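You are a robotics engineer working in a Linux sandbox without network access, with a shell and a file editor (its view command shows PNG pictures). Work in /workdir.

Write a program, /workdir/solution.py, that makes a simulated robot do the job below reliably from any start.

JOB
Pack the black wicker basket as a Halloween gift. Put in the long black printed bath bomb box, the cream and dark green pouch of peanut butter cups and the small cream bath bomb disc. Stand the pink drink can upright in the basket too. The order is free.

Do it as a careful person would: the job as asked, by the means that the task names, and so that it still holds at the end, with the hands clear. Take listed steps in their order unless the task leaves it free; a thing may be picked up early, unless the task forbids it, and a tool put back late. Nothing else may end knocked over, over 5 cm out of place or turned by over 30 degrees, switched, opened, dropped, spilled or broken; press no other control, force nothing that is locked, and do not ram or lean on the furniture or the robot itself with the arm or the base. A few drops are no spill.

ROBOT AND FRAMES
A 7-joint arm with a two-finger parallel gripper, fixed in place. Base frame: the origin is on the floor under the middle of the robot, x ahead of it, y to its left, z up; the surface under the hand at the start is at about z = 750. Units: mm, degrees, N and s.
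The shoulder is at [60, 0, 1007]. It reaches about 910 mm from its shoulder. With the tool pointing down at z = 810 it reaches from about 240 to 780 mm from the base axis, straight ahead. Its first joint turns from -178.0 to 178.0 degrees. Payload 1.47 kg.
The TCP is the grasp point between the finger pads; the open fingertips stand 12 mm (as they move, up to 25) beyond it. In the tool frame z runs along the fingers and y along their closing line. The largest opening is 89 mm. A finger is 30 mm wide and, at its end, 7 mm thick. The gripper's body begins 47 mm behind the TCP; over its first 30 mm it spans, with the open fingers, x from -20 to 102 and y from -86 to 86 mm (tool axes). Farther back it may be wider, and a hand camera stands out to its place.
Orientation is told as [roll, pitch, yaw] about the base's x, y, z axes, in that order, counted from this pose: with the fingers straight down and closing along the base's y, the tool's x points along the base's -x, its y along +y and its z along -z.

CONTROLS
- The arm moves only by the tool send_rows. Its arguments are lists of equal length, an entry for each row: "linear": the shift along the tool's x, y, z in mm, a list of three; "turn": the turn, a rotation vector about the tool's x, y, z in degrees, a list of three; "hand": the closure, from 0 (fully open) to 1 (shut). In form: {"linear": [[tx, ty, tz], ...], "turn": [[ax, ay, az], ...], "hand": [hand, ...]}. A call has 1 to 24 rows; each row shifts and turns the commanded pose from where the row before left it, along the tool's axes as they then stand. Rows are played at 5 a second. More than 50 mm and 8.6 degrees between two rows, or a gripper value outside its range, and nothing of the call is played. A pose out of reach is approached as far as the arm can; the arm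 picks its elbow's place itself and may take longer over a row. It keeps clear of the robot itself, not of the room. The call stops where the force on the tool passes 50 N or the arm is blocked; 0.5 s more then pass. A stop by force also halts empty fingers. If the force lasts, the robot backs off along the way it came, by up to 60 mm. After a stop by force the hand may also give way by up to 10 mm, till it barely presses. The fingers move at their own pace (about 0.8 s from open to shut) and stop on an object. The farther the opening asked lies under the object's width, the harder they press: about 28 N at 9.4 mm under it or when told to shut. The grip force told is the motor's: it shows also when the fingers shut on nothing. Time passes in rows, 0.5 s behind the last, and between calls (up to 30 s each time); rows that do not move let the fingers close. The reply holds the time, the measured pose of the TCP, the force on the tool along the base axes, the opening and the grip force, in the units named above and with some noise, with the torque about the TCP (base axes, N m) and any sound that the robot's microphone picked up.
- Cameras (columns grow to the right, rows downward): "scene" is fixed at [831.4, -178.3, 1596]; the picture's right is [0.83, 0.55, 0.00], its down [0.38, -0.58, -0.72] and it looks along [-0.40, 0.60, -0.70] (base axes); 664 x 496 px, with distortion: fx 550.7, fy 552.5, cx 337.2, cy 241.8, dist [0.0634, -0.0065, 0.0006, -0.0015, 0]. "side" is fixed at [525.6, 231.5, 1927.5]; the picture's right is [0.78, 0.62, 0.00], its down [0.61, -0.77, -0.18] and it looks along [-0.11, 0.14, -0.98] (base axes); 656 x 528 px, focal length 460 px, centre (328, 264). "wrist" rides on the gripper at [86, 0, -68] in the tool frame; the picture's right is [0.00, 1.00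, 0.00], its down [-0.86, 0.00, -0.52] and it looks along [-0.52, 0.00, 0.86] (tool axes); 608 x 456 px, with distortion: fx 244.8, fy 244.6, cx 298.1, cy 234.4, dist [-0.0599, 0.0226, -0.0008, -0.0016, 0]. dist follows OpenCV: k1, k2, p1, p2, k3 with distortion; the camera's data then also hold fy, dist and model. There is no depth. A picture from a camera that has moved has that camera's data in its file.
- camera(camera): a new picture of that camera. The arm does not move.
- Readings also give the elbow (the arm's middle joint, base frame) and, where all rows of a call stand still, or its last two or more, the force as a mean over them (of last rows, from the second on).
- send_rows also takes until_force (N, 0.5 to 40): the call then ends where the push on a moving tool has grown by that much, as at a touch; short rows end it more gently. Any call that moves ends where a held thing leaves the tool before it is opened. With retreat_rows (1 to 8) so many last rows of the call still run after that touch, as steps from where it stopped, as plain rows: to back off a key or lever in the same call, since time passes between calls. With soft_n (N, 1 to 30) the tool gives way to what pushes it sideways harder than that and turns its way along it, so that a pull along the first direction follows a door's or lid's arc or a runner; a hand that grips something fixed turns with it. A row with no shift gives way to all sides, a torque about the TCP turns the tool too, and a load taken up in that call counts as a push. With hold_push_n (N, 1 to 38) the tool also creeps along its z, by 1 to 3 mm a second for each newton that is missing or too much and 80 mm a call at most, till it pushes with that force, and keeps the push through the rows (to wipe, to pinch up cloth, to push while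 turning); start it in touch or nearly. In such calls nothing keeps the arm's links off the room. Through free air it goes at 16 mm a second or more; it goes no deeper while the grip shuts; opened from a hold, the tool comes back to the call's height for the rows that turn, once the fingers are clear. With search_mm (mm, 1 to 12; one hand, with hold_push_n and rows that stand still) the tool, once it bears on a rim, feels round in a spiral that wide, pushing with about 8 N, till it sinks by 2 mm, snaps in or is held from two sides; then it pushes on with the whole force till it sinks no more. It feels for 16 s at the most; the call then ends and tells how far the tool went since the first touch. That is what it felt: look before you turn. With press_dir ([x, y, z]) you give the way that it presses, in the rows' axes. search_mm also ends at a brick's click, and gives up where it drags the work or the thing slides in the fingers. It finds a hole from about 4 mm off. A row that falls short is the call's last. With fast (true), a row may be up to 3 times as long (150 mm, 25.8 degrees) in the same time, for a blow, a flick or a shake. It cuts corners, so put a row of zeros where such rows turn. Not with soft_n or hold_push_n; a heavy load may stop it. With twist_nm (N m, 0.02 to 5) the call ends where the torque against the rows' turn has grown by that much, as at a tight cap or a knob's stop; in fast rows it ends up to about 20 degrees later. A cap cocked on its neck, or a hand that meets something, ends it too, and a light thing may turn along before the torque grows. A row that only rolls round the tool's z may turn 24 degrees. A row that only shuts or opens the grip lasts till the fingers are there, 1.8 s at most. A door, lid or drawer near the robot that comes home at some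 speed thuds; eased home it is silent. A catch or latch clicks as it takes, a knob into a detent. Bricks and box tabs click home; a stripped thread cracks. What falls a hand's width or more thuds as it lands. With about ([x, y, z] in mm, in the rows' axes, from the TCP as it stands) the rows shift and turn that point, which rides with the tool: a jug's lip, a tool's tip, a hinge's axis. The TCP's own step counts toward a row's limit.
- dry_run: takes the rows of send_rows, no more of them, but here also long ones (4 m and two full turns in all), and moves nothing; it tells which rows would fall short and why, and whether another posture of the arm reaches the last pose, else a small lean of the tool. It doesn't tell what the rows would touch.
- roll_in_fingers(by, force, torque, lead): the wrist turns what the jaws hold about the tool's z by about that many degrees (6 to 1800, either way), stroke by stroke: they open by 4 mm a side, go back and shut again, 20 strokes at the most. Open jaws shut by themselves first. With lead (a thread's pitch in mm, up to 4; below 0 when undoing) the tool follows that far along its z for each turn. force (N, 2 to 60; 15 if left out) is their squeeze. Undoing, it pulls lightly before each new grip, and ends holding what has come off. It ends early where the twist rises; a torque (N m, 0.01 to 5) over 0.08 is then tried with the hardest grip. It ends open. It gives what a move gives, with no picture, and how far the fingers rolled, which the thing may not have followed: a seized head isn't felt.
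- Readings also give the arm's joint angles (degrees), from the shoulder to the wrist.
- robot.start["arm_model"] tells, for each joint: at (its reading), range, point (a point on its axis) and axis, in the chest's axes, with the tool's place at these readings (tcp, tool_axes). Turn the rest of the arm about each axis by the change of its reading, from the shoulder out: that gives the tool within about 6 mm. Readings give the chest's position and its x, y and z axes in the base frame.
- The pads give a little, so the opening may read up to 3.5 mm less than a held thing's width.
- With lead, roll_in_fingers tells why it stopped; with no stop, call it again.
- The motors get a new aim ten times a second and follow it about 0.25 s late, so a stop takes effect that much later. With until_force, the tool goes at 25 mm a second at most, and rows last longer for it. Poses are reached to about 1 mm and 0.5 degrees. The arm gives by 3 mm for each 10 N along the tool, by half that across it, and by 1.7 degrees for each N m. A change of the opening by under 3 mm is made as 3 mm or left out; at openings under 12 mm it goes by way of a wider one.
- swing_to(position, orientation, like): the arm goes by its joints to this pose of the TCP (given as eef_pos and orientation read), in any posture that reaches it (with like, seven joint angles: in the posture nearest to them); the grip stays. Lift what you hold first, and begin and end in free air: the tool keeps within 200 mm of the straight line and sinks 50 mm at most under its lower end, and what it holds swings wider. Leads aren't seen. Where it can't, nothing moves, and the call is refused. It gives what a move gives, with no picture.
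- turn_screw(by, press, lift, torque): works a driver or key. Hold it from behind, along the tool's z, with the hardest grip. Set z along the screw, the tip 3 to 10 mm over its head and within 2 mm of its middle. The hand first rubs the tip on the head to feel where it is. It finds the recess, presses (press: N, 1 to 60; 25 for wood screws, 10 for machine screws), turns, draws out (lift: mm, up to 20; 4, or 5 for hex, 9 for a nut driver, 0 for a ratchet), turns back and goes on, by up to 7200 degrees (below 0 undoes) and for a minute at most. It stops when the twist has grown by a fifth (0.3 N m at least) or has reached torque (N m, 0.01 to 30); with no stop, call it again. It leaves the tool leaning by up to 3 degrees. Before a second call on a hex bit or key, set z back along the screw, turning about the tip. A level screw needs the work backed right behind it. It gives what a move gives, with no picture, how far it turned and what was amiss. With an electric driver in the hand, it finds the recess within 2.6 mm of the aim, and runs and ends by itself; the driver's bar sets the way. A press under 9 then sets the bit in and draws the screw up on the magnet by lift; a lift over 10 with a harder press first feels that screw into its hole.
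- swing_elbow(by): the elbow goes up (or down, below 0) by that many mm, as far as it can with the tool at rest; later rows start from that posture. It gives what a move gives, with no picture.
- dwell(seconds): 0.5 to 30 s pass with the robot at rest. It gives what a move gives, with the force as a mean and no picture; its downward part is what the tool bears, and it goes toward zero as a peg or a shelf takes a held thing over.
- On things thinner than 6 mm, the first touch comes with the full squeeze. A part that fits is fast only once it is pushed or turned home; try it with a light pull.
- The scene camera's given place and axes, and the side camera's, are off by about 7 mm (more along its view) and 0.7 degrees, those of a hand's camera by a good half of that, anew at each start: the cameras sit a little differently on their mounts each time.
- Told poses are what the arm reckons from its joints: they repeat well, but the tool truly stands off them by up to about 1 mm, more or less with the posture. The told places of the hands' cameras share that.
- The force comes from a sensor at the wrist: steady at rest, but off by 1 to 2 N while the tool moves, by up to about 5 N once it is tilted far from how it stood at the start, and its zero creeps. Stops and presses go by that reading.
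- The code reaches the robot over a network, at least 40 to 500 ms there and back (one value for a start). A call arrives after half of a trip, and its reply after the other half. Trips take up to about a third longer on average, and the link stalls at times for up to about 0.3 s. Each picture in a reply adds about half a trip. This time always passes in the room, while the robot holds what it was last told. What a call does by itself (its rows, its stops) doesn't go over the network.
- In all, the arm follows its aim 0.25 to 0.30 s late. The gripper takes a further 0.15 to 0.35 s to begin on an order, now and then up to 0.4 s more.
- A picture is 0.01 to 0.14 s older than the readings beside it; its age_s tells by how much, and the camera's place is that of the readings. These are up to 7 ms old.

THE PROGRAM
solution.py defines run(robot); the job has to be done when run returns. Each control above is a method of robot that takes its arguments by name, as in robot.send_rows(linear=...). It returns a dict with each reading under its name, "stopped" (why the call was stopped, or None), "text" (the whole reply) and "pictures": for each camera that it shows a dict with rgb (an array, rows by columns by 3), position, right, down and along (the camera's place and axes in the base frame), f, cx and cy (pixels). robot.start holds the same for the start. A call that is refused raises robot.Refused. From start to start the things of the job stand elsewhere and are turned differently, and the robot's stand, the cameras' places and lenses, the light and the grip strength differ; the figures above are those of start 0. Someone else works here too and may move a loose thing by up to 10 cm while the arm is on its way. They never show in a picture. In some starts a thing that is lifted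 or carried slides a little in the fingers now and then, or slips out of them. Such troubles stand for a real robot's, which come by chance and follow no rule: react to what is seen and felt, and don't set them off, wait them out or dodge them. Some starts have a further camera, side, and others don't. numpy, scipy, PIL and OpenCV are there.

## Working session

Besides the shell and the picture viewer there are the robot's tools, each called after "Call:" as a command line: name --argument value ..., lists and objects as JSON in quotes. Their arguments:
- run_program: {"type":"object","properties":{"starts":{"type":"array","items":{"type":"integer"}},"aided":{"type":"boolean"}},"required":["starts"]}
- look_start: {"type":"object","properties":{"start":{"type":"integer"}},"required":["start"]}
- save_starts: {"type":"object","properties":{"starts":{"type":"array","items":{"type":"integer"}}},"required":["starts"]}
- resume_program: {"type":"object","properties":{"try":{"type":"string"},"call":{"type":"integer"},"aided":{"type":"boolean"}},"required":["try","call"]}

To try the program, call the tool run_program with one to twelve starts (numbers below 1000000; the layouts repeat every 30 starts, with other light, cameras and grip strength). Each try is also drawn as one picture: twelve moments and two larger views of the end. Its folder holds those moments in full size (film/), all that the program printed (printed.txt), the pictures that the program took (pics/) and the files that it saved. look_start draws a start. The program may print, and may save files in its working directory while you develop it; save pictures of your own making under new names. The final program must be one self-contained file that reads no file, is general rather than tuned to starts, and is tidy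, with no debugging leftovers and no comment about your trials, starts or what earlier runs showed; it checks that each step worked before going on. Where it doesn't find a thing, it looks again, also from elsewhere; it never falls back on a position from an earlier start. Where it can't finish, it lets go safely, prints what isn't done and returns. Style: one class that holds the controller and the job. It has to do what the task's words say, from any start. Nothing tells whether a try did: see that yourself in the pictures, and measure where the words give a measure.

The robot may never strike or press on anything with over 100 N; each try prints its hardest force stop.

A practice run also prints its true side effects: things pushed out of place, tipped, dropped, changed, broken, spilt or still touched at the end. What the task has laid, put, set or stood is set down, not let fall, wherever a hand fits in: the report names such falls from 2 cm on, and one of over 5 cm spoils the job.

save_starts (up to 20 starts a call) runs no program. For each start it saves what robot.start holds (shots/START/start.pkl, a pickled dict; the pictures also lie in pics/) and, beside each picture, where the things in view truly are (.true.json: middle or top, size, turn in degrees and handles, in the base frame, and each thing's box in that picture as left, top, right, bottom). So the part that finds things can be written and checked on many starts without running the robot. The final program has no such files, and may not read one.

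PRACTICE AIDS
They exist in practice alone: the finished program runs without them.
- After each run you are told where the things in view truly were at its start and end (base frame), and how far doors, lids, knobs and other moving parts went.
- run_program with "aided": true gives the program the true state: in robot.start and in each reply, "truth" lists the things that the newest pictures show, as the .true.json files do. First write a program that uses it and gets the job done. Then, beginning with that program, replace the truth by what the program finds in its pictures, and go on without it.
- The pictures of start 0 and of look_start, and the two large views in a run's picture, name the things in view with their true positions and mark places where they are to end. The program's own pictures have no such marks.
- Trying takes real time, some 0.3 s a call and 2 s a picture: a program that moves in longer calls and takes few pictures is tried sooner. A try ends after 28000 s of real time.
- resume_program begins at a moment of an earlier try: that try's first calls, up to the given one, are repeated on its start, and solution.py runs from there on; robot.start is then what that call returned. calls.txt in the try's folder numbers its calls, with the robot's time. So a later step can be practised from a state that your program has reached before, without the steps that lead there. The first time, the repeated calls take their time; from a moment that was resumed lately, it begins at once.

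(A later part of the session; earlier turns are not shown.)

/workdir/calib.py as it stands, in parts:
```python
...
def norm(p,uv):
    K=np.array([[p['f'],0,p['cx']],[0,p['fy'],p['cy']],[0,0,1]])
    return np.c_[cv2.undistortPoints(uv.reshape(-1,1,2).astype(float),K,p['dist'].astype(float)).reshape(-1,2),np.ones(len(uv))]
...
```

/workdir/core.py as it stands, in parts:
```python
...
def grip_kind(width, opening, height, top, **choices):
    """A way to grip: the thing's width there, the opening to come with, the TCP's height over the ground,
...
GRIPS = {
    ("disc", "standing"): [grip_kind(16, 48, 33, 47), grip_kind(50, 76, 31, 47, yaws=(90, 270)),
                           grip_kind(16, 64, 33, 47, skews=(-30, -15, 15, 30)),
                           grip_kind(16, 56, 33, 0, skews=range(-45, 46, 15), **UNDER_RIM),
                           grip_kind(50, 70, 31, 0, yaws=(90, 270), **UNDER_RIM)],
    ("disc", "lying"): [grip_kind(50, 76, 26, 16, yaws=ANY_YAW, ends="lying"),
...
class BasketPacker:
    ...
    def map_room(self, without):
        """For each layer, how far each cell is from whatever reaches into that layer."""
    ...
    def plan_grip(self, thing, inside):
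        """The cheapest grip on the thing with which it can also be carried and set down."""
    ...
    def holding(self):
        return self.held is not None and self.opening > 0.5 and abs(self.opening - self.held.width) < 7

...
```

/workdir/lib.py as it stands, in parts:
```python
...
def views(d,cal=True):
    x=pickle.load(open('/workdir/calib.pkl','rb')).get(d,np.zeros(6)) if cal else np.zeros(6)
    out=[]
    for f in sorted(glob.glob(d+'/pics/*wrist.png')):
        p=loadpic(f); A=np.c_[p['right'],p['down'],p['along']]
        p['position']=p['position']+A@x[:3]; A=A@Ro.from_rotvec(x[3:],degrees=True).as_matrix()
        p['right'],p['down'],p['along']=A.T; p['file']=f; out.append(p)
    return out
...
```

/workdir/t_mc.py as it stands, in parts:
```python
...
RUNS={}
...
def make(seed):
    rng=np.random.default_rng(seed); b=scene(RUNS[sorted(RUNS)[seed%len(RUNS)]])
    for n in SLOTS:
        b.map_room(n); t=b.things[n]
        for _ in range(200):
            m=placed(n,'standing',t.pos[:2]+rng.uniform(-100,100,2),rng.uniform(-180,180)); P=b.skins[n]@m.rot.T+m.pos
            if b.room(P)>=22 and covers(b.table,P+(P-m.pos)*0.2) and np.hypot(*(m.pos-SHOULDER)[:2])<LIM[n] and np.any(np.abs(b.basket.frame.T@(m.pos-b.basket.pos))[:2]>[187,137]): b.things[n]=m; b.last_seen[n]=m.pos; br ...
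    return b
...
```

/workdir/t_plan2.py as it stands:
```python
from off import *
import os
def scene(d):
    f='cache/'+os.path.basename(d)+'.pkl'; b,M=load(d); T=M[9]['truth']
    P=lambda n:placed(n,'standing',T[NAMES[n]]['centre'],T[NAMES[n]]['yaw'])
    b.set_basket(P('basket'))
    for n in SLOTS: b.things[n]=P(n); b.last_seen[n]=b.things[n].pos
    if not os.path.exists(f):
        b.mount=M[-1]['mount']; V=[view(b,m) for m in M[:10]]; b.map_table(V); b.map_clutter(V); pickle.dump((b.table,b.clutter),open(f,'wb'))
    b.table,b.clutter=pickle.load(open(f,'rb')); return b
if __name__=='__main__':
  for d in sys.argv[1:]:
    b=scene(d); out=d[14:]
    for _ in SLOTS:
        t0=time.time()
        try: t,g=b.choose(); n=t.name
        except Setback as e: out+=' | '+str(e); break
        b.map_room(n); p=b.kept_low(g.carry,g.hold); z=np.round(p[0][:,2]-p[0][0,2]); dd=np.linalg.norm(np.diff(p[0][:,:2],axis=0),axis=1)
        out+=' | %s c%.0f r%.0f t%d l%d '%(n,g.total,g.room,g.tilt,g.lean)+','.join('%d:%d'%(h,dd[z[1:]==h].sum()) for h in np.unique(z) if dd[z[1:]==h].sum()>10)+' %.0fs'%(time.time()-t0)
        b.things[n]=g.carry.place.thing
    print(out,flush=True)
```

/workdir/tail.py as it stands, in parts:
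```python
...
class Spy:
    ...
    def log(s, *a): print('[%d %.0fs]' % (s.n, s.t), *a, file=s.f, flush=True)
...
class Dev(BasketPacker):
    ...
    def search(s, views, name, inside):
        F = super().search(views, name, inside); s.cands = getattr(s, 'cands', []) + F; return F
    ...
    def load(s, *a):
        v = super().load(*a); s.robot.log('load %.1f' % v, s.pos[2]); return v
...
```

View /workdir/runs/076_start428/film.png

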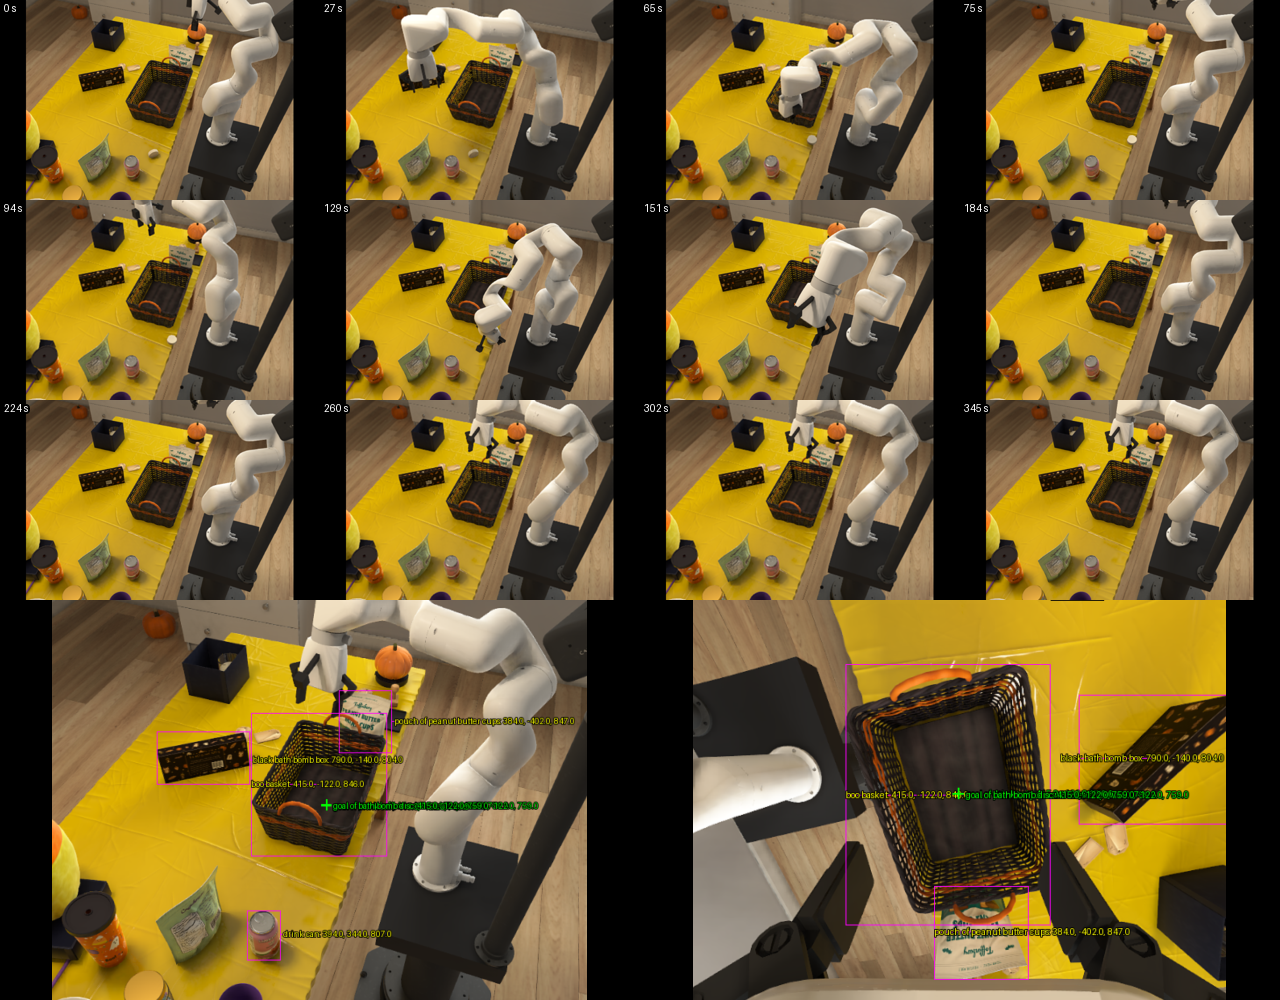

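```bash
cd /workdir && cat slips.py | head -30; cat > slips2.py <<'E'
import glob,re,json,numpy as np,pickle
for f in sorted(glob.glob('runs/*/log.txt')):
    if int(f[5:8])<40: continue
    L=open(f).read().split('\n'); cur=None
    for i,l in enumerate(L):
        m=re.search(r'PLAN (?:uv \[[^]]*\] )?(disc|can|box|pouch) (\w+)',l)
        if m: cur=m.groups()
        if 'open_to 0' in l:
            t0=int(re.search(r' (\d+)s\]',l).group(1)); g=np.array(re.search(r'tcp \[([^]]*)\]',l).group(1).split(),float)
        if 'STOP' in l and 'left the tool' in l and cur and cur[0] in('disc','can'):
            p=np.array(json.loads(re.search(r'tool (\[[^]]*\])',l).group(1))); t=int(re.search(r' (\d+)s\]',l).group(1))
            nx=[x for x in L[i:] if re.search(r'(find|NOTFOUND) '+cur[0],x)][:1]
            o=''
            if nx:
                m=re.search(r'(find|NOTFOUND) \w+ (\w)( in)? \[([^]]*)\]',nx[0])
                if m: q=np.array(m.group(4).split(),float); o='%s %s%s moved %.0f'%(m.group(1),m.group(2),m.group(3) or '',np.linalg.norm(q-p[:2]))
            print(f[5:-8],*cur,'t',t-t0,'h %.0f'%(p[2]-g[2]),'from grip %.0f'%np.linalg.norm(p[:2]-g[:2]),'r %.0f'%np.hypot(p[0],p[1]),o)
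E
python slips2.py
```

```text
import glob,re
for f in sorted(glob.glob('runs/0[3-9]*/log.txt')):
    st=f.split('/')[1]
    if int(st[:3])<38: continue
    L=open(f).read().split('\n'); name=None
    for i,l in enumerate(L):
        m=re.search(r'PLAN (?:uv \[.*?\] )?(\w+) ',l)
        if m: name=m[1]
        if 'open_to 0' in l: t0=int(re.match(r'\[\d+ (\d+)',l)[1]); z0=float(re.search(r'tcp \[\s*\S+\s+\S+\s+([\d.]+)',l)[1])
        if name and 'STOP' in l and 'left the tool' in l:
            t=int(re.match(r'\[\d+ (\d+)',l)[1]); z=float(re.search(r'tool \[\S+ \S+ ([\d.]+)',l)[1])
            nx=next((x for x in L[i:] if re.search('(find|NOTFOUND) '+name,x)),''); m=re.search(r'(find|NOTFOUND) \w+ (\w( in)?)',nx)
            print(st[:3]+'_'+st[9:],name,'%ds'%(t-t0),'h%d'%(z-z0),m and (m[2] if m[1]=='find' else 'LOST'),end=' | ')
045_start104 can lying t 8 h 56 from grip 84 r 741 find l moved 9
045_start107 disc standing t 5 h 240 from grip 75 r 505 NOTFOUND s moved 589
045_start109 can lying t 3 h 55 from grip 16 r 593 find l moved 30
048_start112 disc standing t 5 h 241 from grip 129 r 400 find l moved 64
050_start205 can standing t 4 h 43 from grip 148 r 734 find s moved 60
056_start341 disc standing t 4 h 79 from grip 136 r 475 find l moved 44
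056_start343 can standing t 6 h 128 from grip 101 r 729 find s moved 21
056_start357 disc standing t 3 h 151 from grip 46 r 647 find s moved 142
056_start357 disc lying t 5 h 148 from grip 99 r 672 find l moved 49
056_start357 can standing t 5 h 240 from grip 63 r 564 find l moved 96
056_start357 can lying t 4 h 58 from grip 4 r 758 find l moved 24
056_start357 can lying t 7 h 84 from grip 3 r 755 find l moved 21
066_start409 can standing t 4 h 91 from grip 37 r 569 find s moved 37
068_start418 disc standing t 6 h 112 from grip 83 r 593 find s moved 30
068_start419 disc standing t 6 h 240 from grip 138 r 537 NOTFOUND s moved 148
068_start420 disc standing t 4 h 40 from grip 89 r 647 find l moved 31
068_start422 can standing t 5 h 108 from grip 72 r 552 find s moved 24
076_start428 disc lying t 3 h 189 from grip 22 r 307 NOTFOUND s moved 754
```

```bash
cd /workdir && cat drop.py | cut -c1-220 | head -30; for r in 045_start107 068_start419 048_start112 056_start357; do echo $r; grep -E "find basket|PLAN.*disc|left the tool|LOW|open_to 0" runs/$r/log.txt | head -5 | cut -c1-150; python - <<E
import pickle
M=pickle.load(open('runs/$r/views.pkl','rb')); o=None
for m in M:
    t=m['truth'].get('bath bomb disc')
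    if t and t['centre']!=o: o=t['centre']; print(m['n'],o,end='; ')
print()
E
done; sed -n 32,37p runs/072_start428/calls.txt
```

```text
# ---- stress test: let chosen things fall during their first carry
class Drop(Dev):
    def kept_low(s, carry, hold):
        p = super().kept_low(carry, hold)
        if hold.name in s.drops and carry.place.thing.inside:
            f = s.drops.pop(hold.name); d = np.r_[0, np.cumsum(np.linalg.norm(np.diff(p[0], axis=0), axis=1))]
            k = max(2, int(np.searchsorted(d, f * d[-1] if f <= 1 else f)) + 1)
            s.travel(part_of(p, 0, 2), step=13); s.travel(part_of(p, 2, k), step=28)
            s.robot.log('DROP', hold.name, f, s.pos, 'uv', (s.basket.frame.T @ (s.pos - s.basket.pos))[:2])
            BasketPacker.open_to(s, min(hold.width + 8, 89) if hold.name != 'pouch' else 14); BasketPacker.open_to(s, 0)
            raise Setback('dropped on purpose')
        return p
def run(robot):
    spy = Spy(robot); d = Drop(spy); t0 = time.time(); rng = np.random.default_rng(int(abs(robot.start['pictures']['scene']['position'][0]) * 10) + SEED)
    d.drops = {n: round(float(rng.uniform(*SPAN)), 2) for n in rng.permutation(WHICH)[:COUNT]}
    import builtins
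    globals()['print'] = lambda *a, **k: builtins.print(*a, **k) if k else spy.log('PRINT', *a)
    try: d.pack()
    except Exception: spy.log(traceback.format_exc()); builtins.print(traceback.format_exc()[-300:])
    spy.log('END real %.0f' % (time.time() - t0))
    pickle.dump(spy.views, open('views.pkl', 'wb'))
045_start107
[22 31s] find basket s [412. 314.] y135 q0.96-0.18 bare0.02 px169397 ERR [0.3 2.1] yaw 0 tilt 0 z 846.0 belief 0.78 next 0.25 standing [408.4 250. ]
[22 31s] PLAN uv [-70.9 -50.8] disc standing in s tilt -5 lean 0 w 50 room 54.0 cost 8 18 j [ 80.  25.   0. 117.   6.  41.  50.] 5s
[32 61s] open_to 0 tcp [132.1 501.6 781.3] open 49.6 gf 21 j [ 78.  24.   2. 117.   5.  41.  52.] | at [133.0, 502.0, 773.0] tilt 0 slide [1.1 0.  0.7
[32 61s] LOW 41:25 151:25 171:25 241:187
[34 66s] STOP send_rows  row 12: the held thing left the tool [197.9, 465.1, 1021.8] [-0.1, 0.4, -0.3] open 10.0
2 [134.0, 501.0, 773.0]; 39 [172.0, 45.0, 69.0]; 205 [171.0, 45.0, 69.0]; 208 [172.0, 45.0, 69.0]; 
068_start419
[22 29s] find basket s [412.  81.] y90 q0.92-0.25 bare0.02 px168779 ERR [1. 3.] yaw 0 tilt 0 z 846.0 belief 0.68 next 0.17 standing [362.4 115.9]
[22 29s] PLAN disc standing in s z [0. 0.] w 50 room 26.0 cost 9 29 j [ 42.  40.   0.  92.   0.  48. -89.] 7s
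[32 59s] open_to 0 tcp [517.1 405.5 781.7] open 49.7 gf 23 j [ 40.  40.   2.  92.  -2.  48. -86.] | at [517.0, 405.0, 773.0] tilt 0 slide [-0.3 -0.4  
[32 59s] LOW 44:41 84:41 124:13 234:197
[34 65s] STOP send_rows  row 20: the held thing left the tool [458.3, 280.2, 1021.5] [0.1, -0.3, -0.4] open 2.0
2 [517.0, 405.0, 773.0]; 39 [-97.0, 637.0, 8.0]; 
048_start112
[22 32s] find basket s [ 412. -119.] y90 q0.97-0.23 bare0.02 px192363 ERR [1. 3.] yaw 0 tilt 0 z 846.0 belief 0.74
[22 32s] PLAN uv [-77. -48.] disc standing in s tilt 0 lean 0 w 50 room 73.0 cost 1 19 j [ 38.   3.   0. 150.   0.  27.  10.] 2s
[32 65s] open_to 0 tcp [352.1 228.8 781.4] open 49.9 gf 28 j [ 37.   3.   1. 150.  -0.  27.   8.] | at [352.0, 228.0, 774.0] tilt 0 slide [-0.5  0.6 -
[32 65s] LOW 41:54 151:26 201:26 241:172
[34 70s] STOP send_rows  row 14: the held thing left the tool [386.5, 104.4, 1022.6] [-0.1, 0.3, -0.2] open 36.0
2 [352.0, 228.0, 773.0]; 39 [443.0, 132.0, 758.0]; 85 [352.0, -45.0, 764.0]; 
056_start357
[22 29s] find basket s [414.  81.] y90 q0.92-0.18 bare0.02 px159383 ERR [0.8 0.7] yaw 0 tilt 0 z 846.0 belief 0.74 next 0.22 standing [362.5 118.9]
[22 29s] PLAN disc standing in s z [0. 9.] w 50 room 45.0 cost 3 18 j [34. 50.  0. 74. -1. 62. -8.] 2s
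[32 60s] open_to 0 tcp [591.7 356.  781.6] open 50.0 gf 28 j [ 33.  49.   2.  74.  -3.  61. -12.] | at [593.0, 357.0, 773.0] tilt 0 slide [1.7 0.3 1. 
[32 60s] LOW 50:26 150:23 190:46 240:209
[34 63s] STOP send_rows  row 7: the held thing left the tool [560.8, 322.6, 932.5] [0.4, 0.1, 0.2] open 27.4
2 [593.0, 356.0, 773.0]; 39 [708.0, 310.0, 758.0]; 125 [565.0, 277.0, 758.0]; 166 [717.0, 197.0, 758.0]; 256 [357.0, 154.0, 764.0]; 
32 59.5 s send_rows
33 61.3 s send_rows
34 63.7 s send_rows
35 65.3 s dwell
36 69.1 s send_rows
37 70.9 s send_rows
```

```bash
cd /workdir && cat > slips3.py <<'E'
import glob,re,collections,numpy as np
C=collections.Counter(); rows=[]
for f in sorted(glob.glob('runs/*/log.txt')):
    if int(f[5:8])<30: continue
    L=open(f).read().split('\n'); cur=None; st=None; seq=[]
    for l in L:
        m=re.search(r'PLAN (?:uv \[[^]]*\] )?(disc|can|box|pouch) (\w)\w+ .* w (\d+)',l)
        if m: cur=m.groups()
        if 'open_to 0' in l and cur and (not seq or seq[-1][0] is not cur): seq.append([cur,'',None]); m=re.search(r'slide \[([^]]*)\]',l); s0=np.array(m[1].split(),float) if m and len(m[1].split())==3 else None
        if seq and 'STOP' in l and 'left the tool' in l: seq[-1][1]='SLIP'
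        if seq and 'DROP' in l: seq[-1][1]='test'
        if seq and re.search(r'\] lower ',l):
            m=re.search(r'slide \[([^]]*)\]',l)
    for c,r,_ in seq: C[c,r]+=1
    if any(r=='SLIP' for _,r,_ in seq): print(f[5:-8],' '.join('%s-%s%s%s'%(*c,'!' if r=='SLIP' else '') for c,r,_ in seq))
for c in sorted({c for c,_ in C}): print(c,C[c,''],'slips',C[c,'SLIP'])
E
python slips3.py
```

```text
032_start9 box-s36 can-l66 can-l66 can-s66! can-s66
033_start20 can-s66! can-l66 box-s36 pouch-s2 disc-s50 disc-s50 disc-s50! disc-l50
033_start4 disc-s50!
043_start1 disc-s50 box-s36 can-s66 pouch-s2! pouch-s2
043_start20 can-s66 disc-s50 box-s36 pouch-s2! pouch-s2
045_start103 disc-s16 box-s36 can-s66 pouch-s2 pouch-s2! pouch-s2!
045_start104 disc-s50 box-s36 can-s66 can-l66! can-l66 can-l66 can-s66 pouch-s2 pouch-s2! pouch-s2
045_start106 disc-s50 box-s36! can-s66 pouch-s2 pouch-s2
045_start107 disc-s50! box-s36 can-s66 pouch-s2
045_start109 disc-s16 disc-s16 box-s36 can-s66 can-l66! can-l66 can-l66 can-s66 pouch-s2
048_start112 disc-s50! disc-l50 box-s36 box-s36 can-s66 can-l66 can-l66 can-s66 pouch-s2
050_start205 disc-s16 box-s36 can-s66! can-s66 pouch-s2
056_start341 disc-s50! disc-l50 box-s36 can-s66 pouch-s2
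056_start343 disc-s16 box-s36 can-s66! can-s66 pouch-s2
056_start351 disc-s16 box-s36 can-s66 pouch-s2! pouch-s2
056_start357 disc-s50! box-s36 disc-l50! can-s66! box-s36! disc-l50 box-s36 can-l66 can-l66! can-l66 can-s66 pouch-s2
066_start409 disc-l50 box-s36 can-s66! can-s66 pouch-s2
068_start418 can-s66 disc-s16! disc-s50 box-s36 pouch-s2! pouch-s2
068_start419 disc-s50! can-s66 box-s36 pouch-s2
068_start420 disc-s50! disc-l50 box-s36 can-s66 pouch-s2
068_start422 can-s66! can-s66 disc-s50 box-s36 pouch-s2
074_start3 pouch-l3! pouch-l3 pouch-l3 pouch-l3 pouch-l3 pouch-l3! pouch-l3! pouch-l3! pouch-l3! pouch-l3 pouch-l3 pouch-l3! pouch-l3 pouch-l3 pouch-l3 pouch-l3! pouch-l3 pouch-l3 pouch-l3! pouch-l3
076_start428 disc-l50!
('box', 's', '36') 86 slips 2
('can', 'l', '66') 26 slips 3
('can', 's', '66') 94 slips 7
('disc', 'l', '50') 8 slips 2
('disc', 's', '16') 40 slips 1
('disc', 's', '50') 44 slips 8
('pouch', 'l', '3') 13 slips 8
('pouch', 's', '2') 85 slips 7
```

```bash
cd /workdir && cat > slips4.py <<'E'
import glob,re,collections,numpy as np
R=collections.defaultdict(list)
for f in sorted(glob.glob('runs/*/log.txt')):
    if int(f[5:8])<40: continue
    cur=s0=None
    for l in open(f):
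        m=re.search(r'PLAN (?:uv \[[^]]*\] )?(disc|can|box|pouch) (\w)\w+ .* w (\d+)',l)
        if m: cur=m.groups(); s0=None
        m=re.search(r'slide \[([^]]*)\]',l)
        if m and 'open_to 0' in l and s0 is None: s0=np.array(m[1].split(),float)
        if m and '] lower' in l and s0 is not None: R[cur].append(round(np.linalg.norm(np.array(m[1].split(),float)-s0)))
for c,v in sorted(R.items()): print(c,len(v),sorted(v)[-14:])
E
python slips4.py; sed -n 1,16p t_mc.py | cut -c1-200; tail -5 t_mc.py
```

```text
from t_plan2 import *
from multiprocessing import Pool
cv2.setNumThreads(1)
RUNS={}
for p in ('043','044','045','048','050','056'):
    for d in sorted(glob.glob('runs/%s_*'%p)): RUNS.setdefault(int(d.split('start')[1])%30,d)
LIM=dict(pouch=855,box=835,can=835,disc=720)
def make(seed):
    rng=np.random.default_rng(seed); b=scene(RUNS[sorted(RUNS)[seed%len(RUNS)]])
    for n in SLOTS:
        b.map_room(n); t=b.things[n]
        for _ in range(200):
            m=placed(n,'standing',t.pos[:2]+rng.uniform(-100,100,2),rng.uniform(-180,180)); P=b.skins[n]@m.rot.T+m.pos
            if b.room(P)>=22 and covers(b.table,P+(P-m.pos)*0.2) and np.hypot(*(m.pos-SHOULDER)[:2])<LIM[n] and np.any(np.abs(b.basket.frame.T@(m.pos-b.basket.pos))[:2]>[187,137]): b.things[n]=m; b.la
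    return b
def one(seed):
        if not g.inside: b.shifted[n]+=1; b.idle_looks=1
    return 'LOOP '+out
if __name__=='__main__':
    with Pool(2) as P:
        for r in P.imap_unordered(one,eval(sys.argv[1])): print(r,flush=True)Traceback (most recent call last):
  File "/workdir/slips4.py", line 12, in <module>
    for c,v in sorted(R.items()): print(c,len(v),sorted(v)[-14:])
               ~~~~~~^^^^^^^^^^^
TypeError: '<' not supported between instances of 'NoneType' and 'tuple'
```

```bash
cd /workdir && sed -i 's/sorted(R.items())/sorted(R.items(),key=str)/' slips4.py && python slips4.py; cat > t_face.py <<'E'
from t_mc import *
import core
def two(a):
    seed,moved=a; b=make(seed) if moved else scene(RUNS[sorted(RUNS)[seed%len(RUNS)]]); t=b.things['disc']; b.last_seen['disc']=t.pos; out=[]; K=core.GRIPS['disc','standing']; keep=list(K)
    for sel in ([0,2,3],[1,4]):
        K[:]=[keep[i] for i in sel]; b.map_room('disc'); g=b.plan_grip(t,True)
        out.append((round(g.total),g.room,g.opening) if g.total<np.inf else (999,0,0))
    K[:]=keep; return out
with Pool(2) as P: R=P.map(two,[(s,0) for s in range(len(RUNS))]+[(s,1) for s in range(20)],1)
print(len(RUNS)); print(' '.join('%d/%d(r%d,%d)'%(a[0],b[0],a[1],b[1]) for a,b in R))
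E
time OMP_NUM_THREADS=1 timeout 500 python t_face.py
```

```text
('box', 's', '36') 81 [6, 6, 6, 6, 7, 8, 8, 11, 13, 14, 24, 44, 45, 53]
('can', 'l', '66') 21 [1, 1, 1, 1, 1, 1, 1, 1, 1, 2, 2, 2, 4, 19]
('can', 's', '66') 86 [1, 1, 2, 2, 2, 2, 3, 4, 4, 5, 6, 7, 7, 29]
('disc', 'l', '50') 7 [0, 1, 1, 2, 6, 6, 11]
('disc', 's', '16') 38 [1, 1, 1, 2, 2, 2, 2, 2, 2, 2, 3, 4, 8, 10]
('disc', 's', '50') 34 [1, 1, 1, 1, 1, 1, 1, 1, 1, 2, 2, 2, 4, 7]
('pouch', 's', '2') 80 [21, 21, 22, 23, 24, 25, 25, 27, 31, 31, 34, 34, 35, 42]
None 11 [1, 1, 1, 2, 3, 6, 7, 10, 15, 21, 28]
30
39/24(r26,42) 41/26(r17,26) 122/999(r22,0) 38/58(r54,44) 35/19(r24,51) 29/141(r29,9) 34/14(r85,68) 72/30(r17,18) 59/22(r24,22) 52/19(r14,23) 65/241(r41,2) 35/15(r78,58) 33/999(r22,0) 29/26(r38,66) 30/17(r37,58) 180/999(r6,0) 72/80(r45,9) 35/19(r17,55) 26/29(r20,20) 73/79(r53,10) 296/121(r2,6) 23/20(r54,73) 35/14(r98,67) 35/148(r20,6) 33/124(r39,10) 26/61(r45,12) 144/999(r19,0) 37/16(r35,41) 84/79(r22,9) 36/23(r29,30) 28/15(r35,35) 65/49(r40,14) 23/19(r31,45) 35/16(r61,53) 34/30(r37,17) 81/67(r22,12) 31/29(r65,17) 53/27(r34,18) 105/81(r14,14) 27/32(r53,20) 56/77(r18,14) 32/19(r90,98) 49/22(r14,31) 54/999(r15,0) 149/102(r20,20) 51/80(r20,9) 33/36(r34,58) 156/108(r23,23) 24/19(r30,31) 42/28(r17,38)
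real	1m4.575s
user	1m56.:00s
sys	0m7.326s
```

```bash
cd /workdir && python - <<'E'
s=open('core.py').read()
a='''    ("disc", "standing"): [grip_kind(16, 48, 33, 47), grip_kind(50, 76, 31, 47, yaws=(90, 270)),
'''
assert a in s
s=s.replace(a,'''    ("disc", "standing"): [grip_kind(16, 48, 33, 47),
                           grip_kind(50, 76, 31, 47, yaws=(90, 270), extra=45),    # its round rim gives less hold
''')
open('core.py','w').write(s)
E
cp core.py core_v12.py; cat runs/072_start429/printed.txt; awk '{print $1,$2,$4}' runs/072_start429/calls.txt | sed -n 100,135p | tr '\n' ';'; ls runs/072_start429/pics | grep png | sed -n 30,70p | tr '\n' ' '
```

```text
Setback: the pouch of peanut butter cups did not come to rest where it should.
The basket is packed.
100 247.0 send_rows;101 249.2 send_rows;102 249.5 camera;103 253.0 send_rows;104 253.3 camera;105 256.5 send_rows;106 256.8 camera;107 257.4 camera;108 259.9 send_rows;109 261.9 send_rows;110 267.4 send_rows;111 267.8 camera;112 269.5 dwell;113 277.5 send_rows;114 283.3 send_rows;115 286.1 send_rows;116 288.0 dwell;117 290.3 send_rows;118 292.2 send_rows;119 296.9 send_rows;120 298.0 send_rows;121 300.7 swing_to;122 301.1 camera;123 301.7 camera;124 304.6 swing_to;125 304.9 camera;126 307.0 swing_to;127 307.3 camera;128 309.4 swing_to;129 309.7 camera;130 310.3 camera;131 313.4 swing_to;132 313.7 camera;133 316.5 swing_to;134 316.8 camera;135 318.8 swing_to;097_wrist.png 099_wrist.png 102_wrist.png 103_scene.png 107_scene.png 118_wrist.png 121_wrist.png 126_wrist.png 128_wrist.png 130_wrist.png 131_scene.png 135_scene.png 148_wrist.png 149_scene.png 151_wrist.png 153_wrist.png 155_wrist.png 156_scene.png 158_wrist.png 160_wrist.png 162_wrist.png 164_wrist.png 166_wrist.png 169_wrist.png 171_wrist.png 173_wrist.png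 
```

View /workdir/runs/072_start429/film.png

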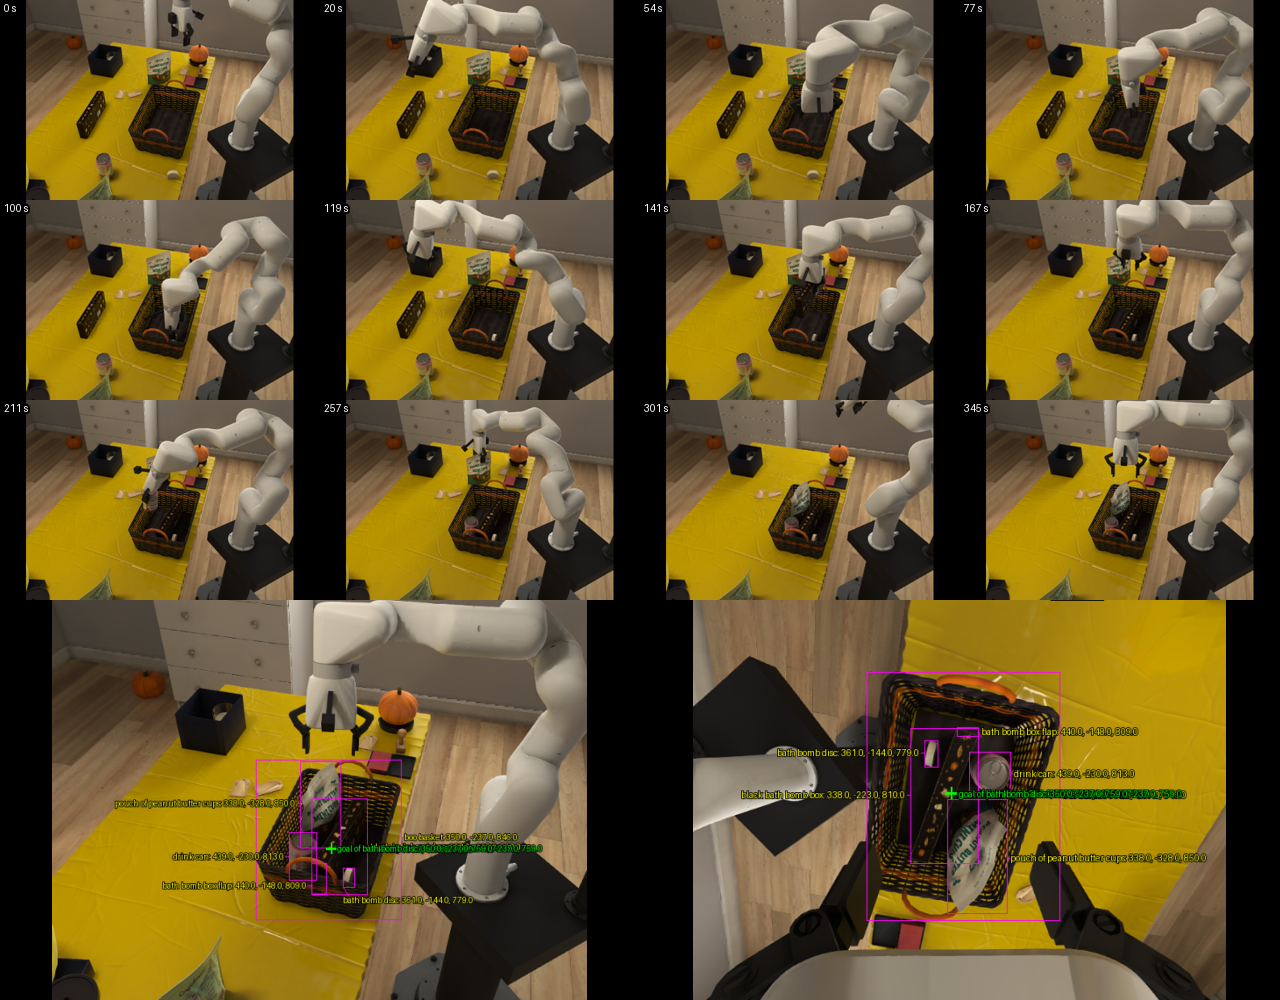

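```bash
cd /workdir && python - <<'E'
import glob,re,collections,pickle
H=[];G=[];Z=[]
for f in sorted(glob.glob('runs/*/log.txt')):
    if int(f[5:8])<38: continue
    cur=None
    for l in open(f):
        m=re.search(r'PLAN (?:uv \[[^]]*\] )?(disc|can|box|pouch) (\w)',l)
        if m: cur=m.groups()
        m=re.search(r' open (-?[\d.]+)',l)
        if m and cur==('pouch','s'):
            if '] lower' in l: H.append(float(m[1]))
            if 'open_to 0' in l: G.append(float(m[1]))
        if m and cur==('pouch','l') and 'open_to 0' in l: Z.append(float(m[1]))
        if m and 'left the tool' in l and float(m[1])<3: Z.append(-float(m[1])-100)
print('held at grip',sorted(G)[:25],len(G)); print('held before lowering',sorted(H)[:30],len(H)); print('empty',sorted(z for z in Z if z>-50)); print('after slip',sorted(round(-z-100,1) for z in Z if z<-50))
E
grep -h "did not come to rest\|has left the fingers\|did not close" runs/0[4-7]*/printed.txt runs/0[4-7]*/log.txt 2>/dev/null | sed 's/.*Setback: //' | sort | uniq -c
```

```text
held at grip [1.1, 1.1, 1.1, 1.1, 1.1, 1.2, 1.2, 1.2, 1.2, 1.2, 1.2, 1.2, 1.2, 1.2, 1.2, 1.3, 1.3, 1.3, 1.4, 1.5, 1.5, 1.5, 1.5, 1.5, 1.5] 93
held before lowering [1.1, 1.1, 1.1, 1.2, 1.2, 1.2, 1.2, 1.2, 1.2, 1.2, 1.3, 1.3, 1.3, 1.3, 1.3, 1.4, 1.4, 1.4, 1.5, 1.5, 1.5, 1.5, 1.5, 1.5, 1.5, 1.5, 1.5, 1.5, 1.5, 1.5] 80
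empty [0.0, 0.0, 0.0, 0.0, 0.0, 0.0, 0.0, 0.0, 0.0, 0.0, 0.0, 0.0, 0.0, 0.0, 0.0, 0.0, 0.0, 0.0, 0.0, 0.0, 0.7]
after slip [0.0, 0.0, 0.0, 0.0, 0.0, 0.0, 0.0, 0.0, 0.0, 0.0, 0.0, 0.0, 0.0, 0.0, 0.0, 0.0, 0.0, 0.0, 0.0, 0.0, 0.0, 0.0, 0.0, 0.0, 2.0, 2.2]
      2 the bath bomb box did not come to rest where it should.
      1 the fingers did not close on the drink can.
     38 the fingers did not close on the pouch of peanut butter cups.
      1 the pouch of peanut butter cups did not come to rest where it should.
```

```bash
cd /workdir && sed -i 's/self.opening > 0.5 and abs/self.opening > 0.2 and abs/' core.py && cp core.py core_v12.py && cp core.py solution.py && diff final_v11.py solution.py; awk 'length>120' solution.py; python -m pyflakes solution.py 2>&1 | head -3; grep -n "open(\|pickle\|truth\|import " solution.py
```

```text
205c205,206
<     ("disc", "standing"): [grip_kind(16, 48, 33, 47), grip_kind(50, 76, 31, 47, yaws=(90, 270)),
---
>     ("disc", "standing"): [grip_kind(16, 48, 33, 47),
>                            grip_kind(50, 76, 31, 47, yaws=(90, 270), extra=45),    # its round rim gives less hold
1177c1178
<         return self.held is not None and self.opening > 0.5 and abs(self.opening - self.held.width) < 7
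---
>         return self.held is not None and self.opening > 0.2 and abs(self.opening - self.held.width) < 7
python3.13: No module named pyflakes
8:import contextlib
9:import itertools
10:from collections import Counter
11:from types import SimpleNamespace as Record
13:import cv2
14:import numpy as np
15:from scipy.optimize import least_squares
16:from scipy.spatial import ConvexHull
17:from scipy.spatial.transform import Rotation
```

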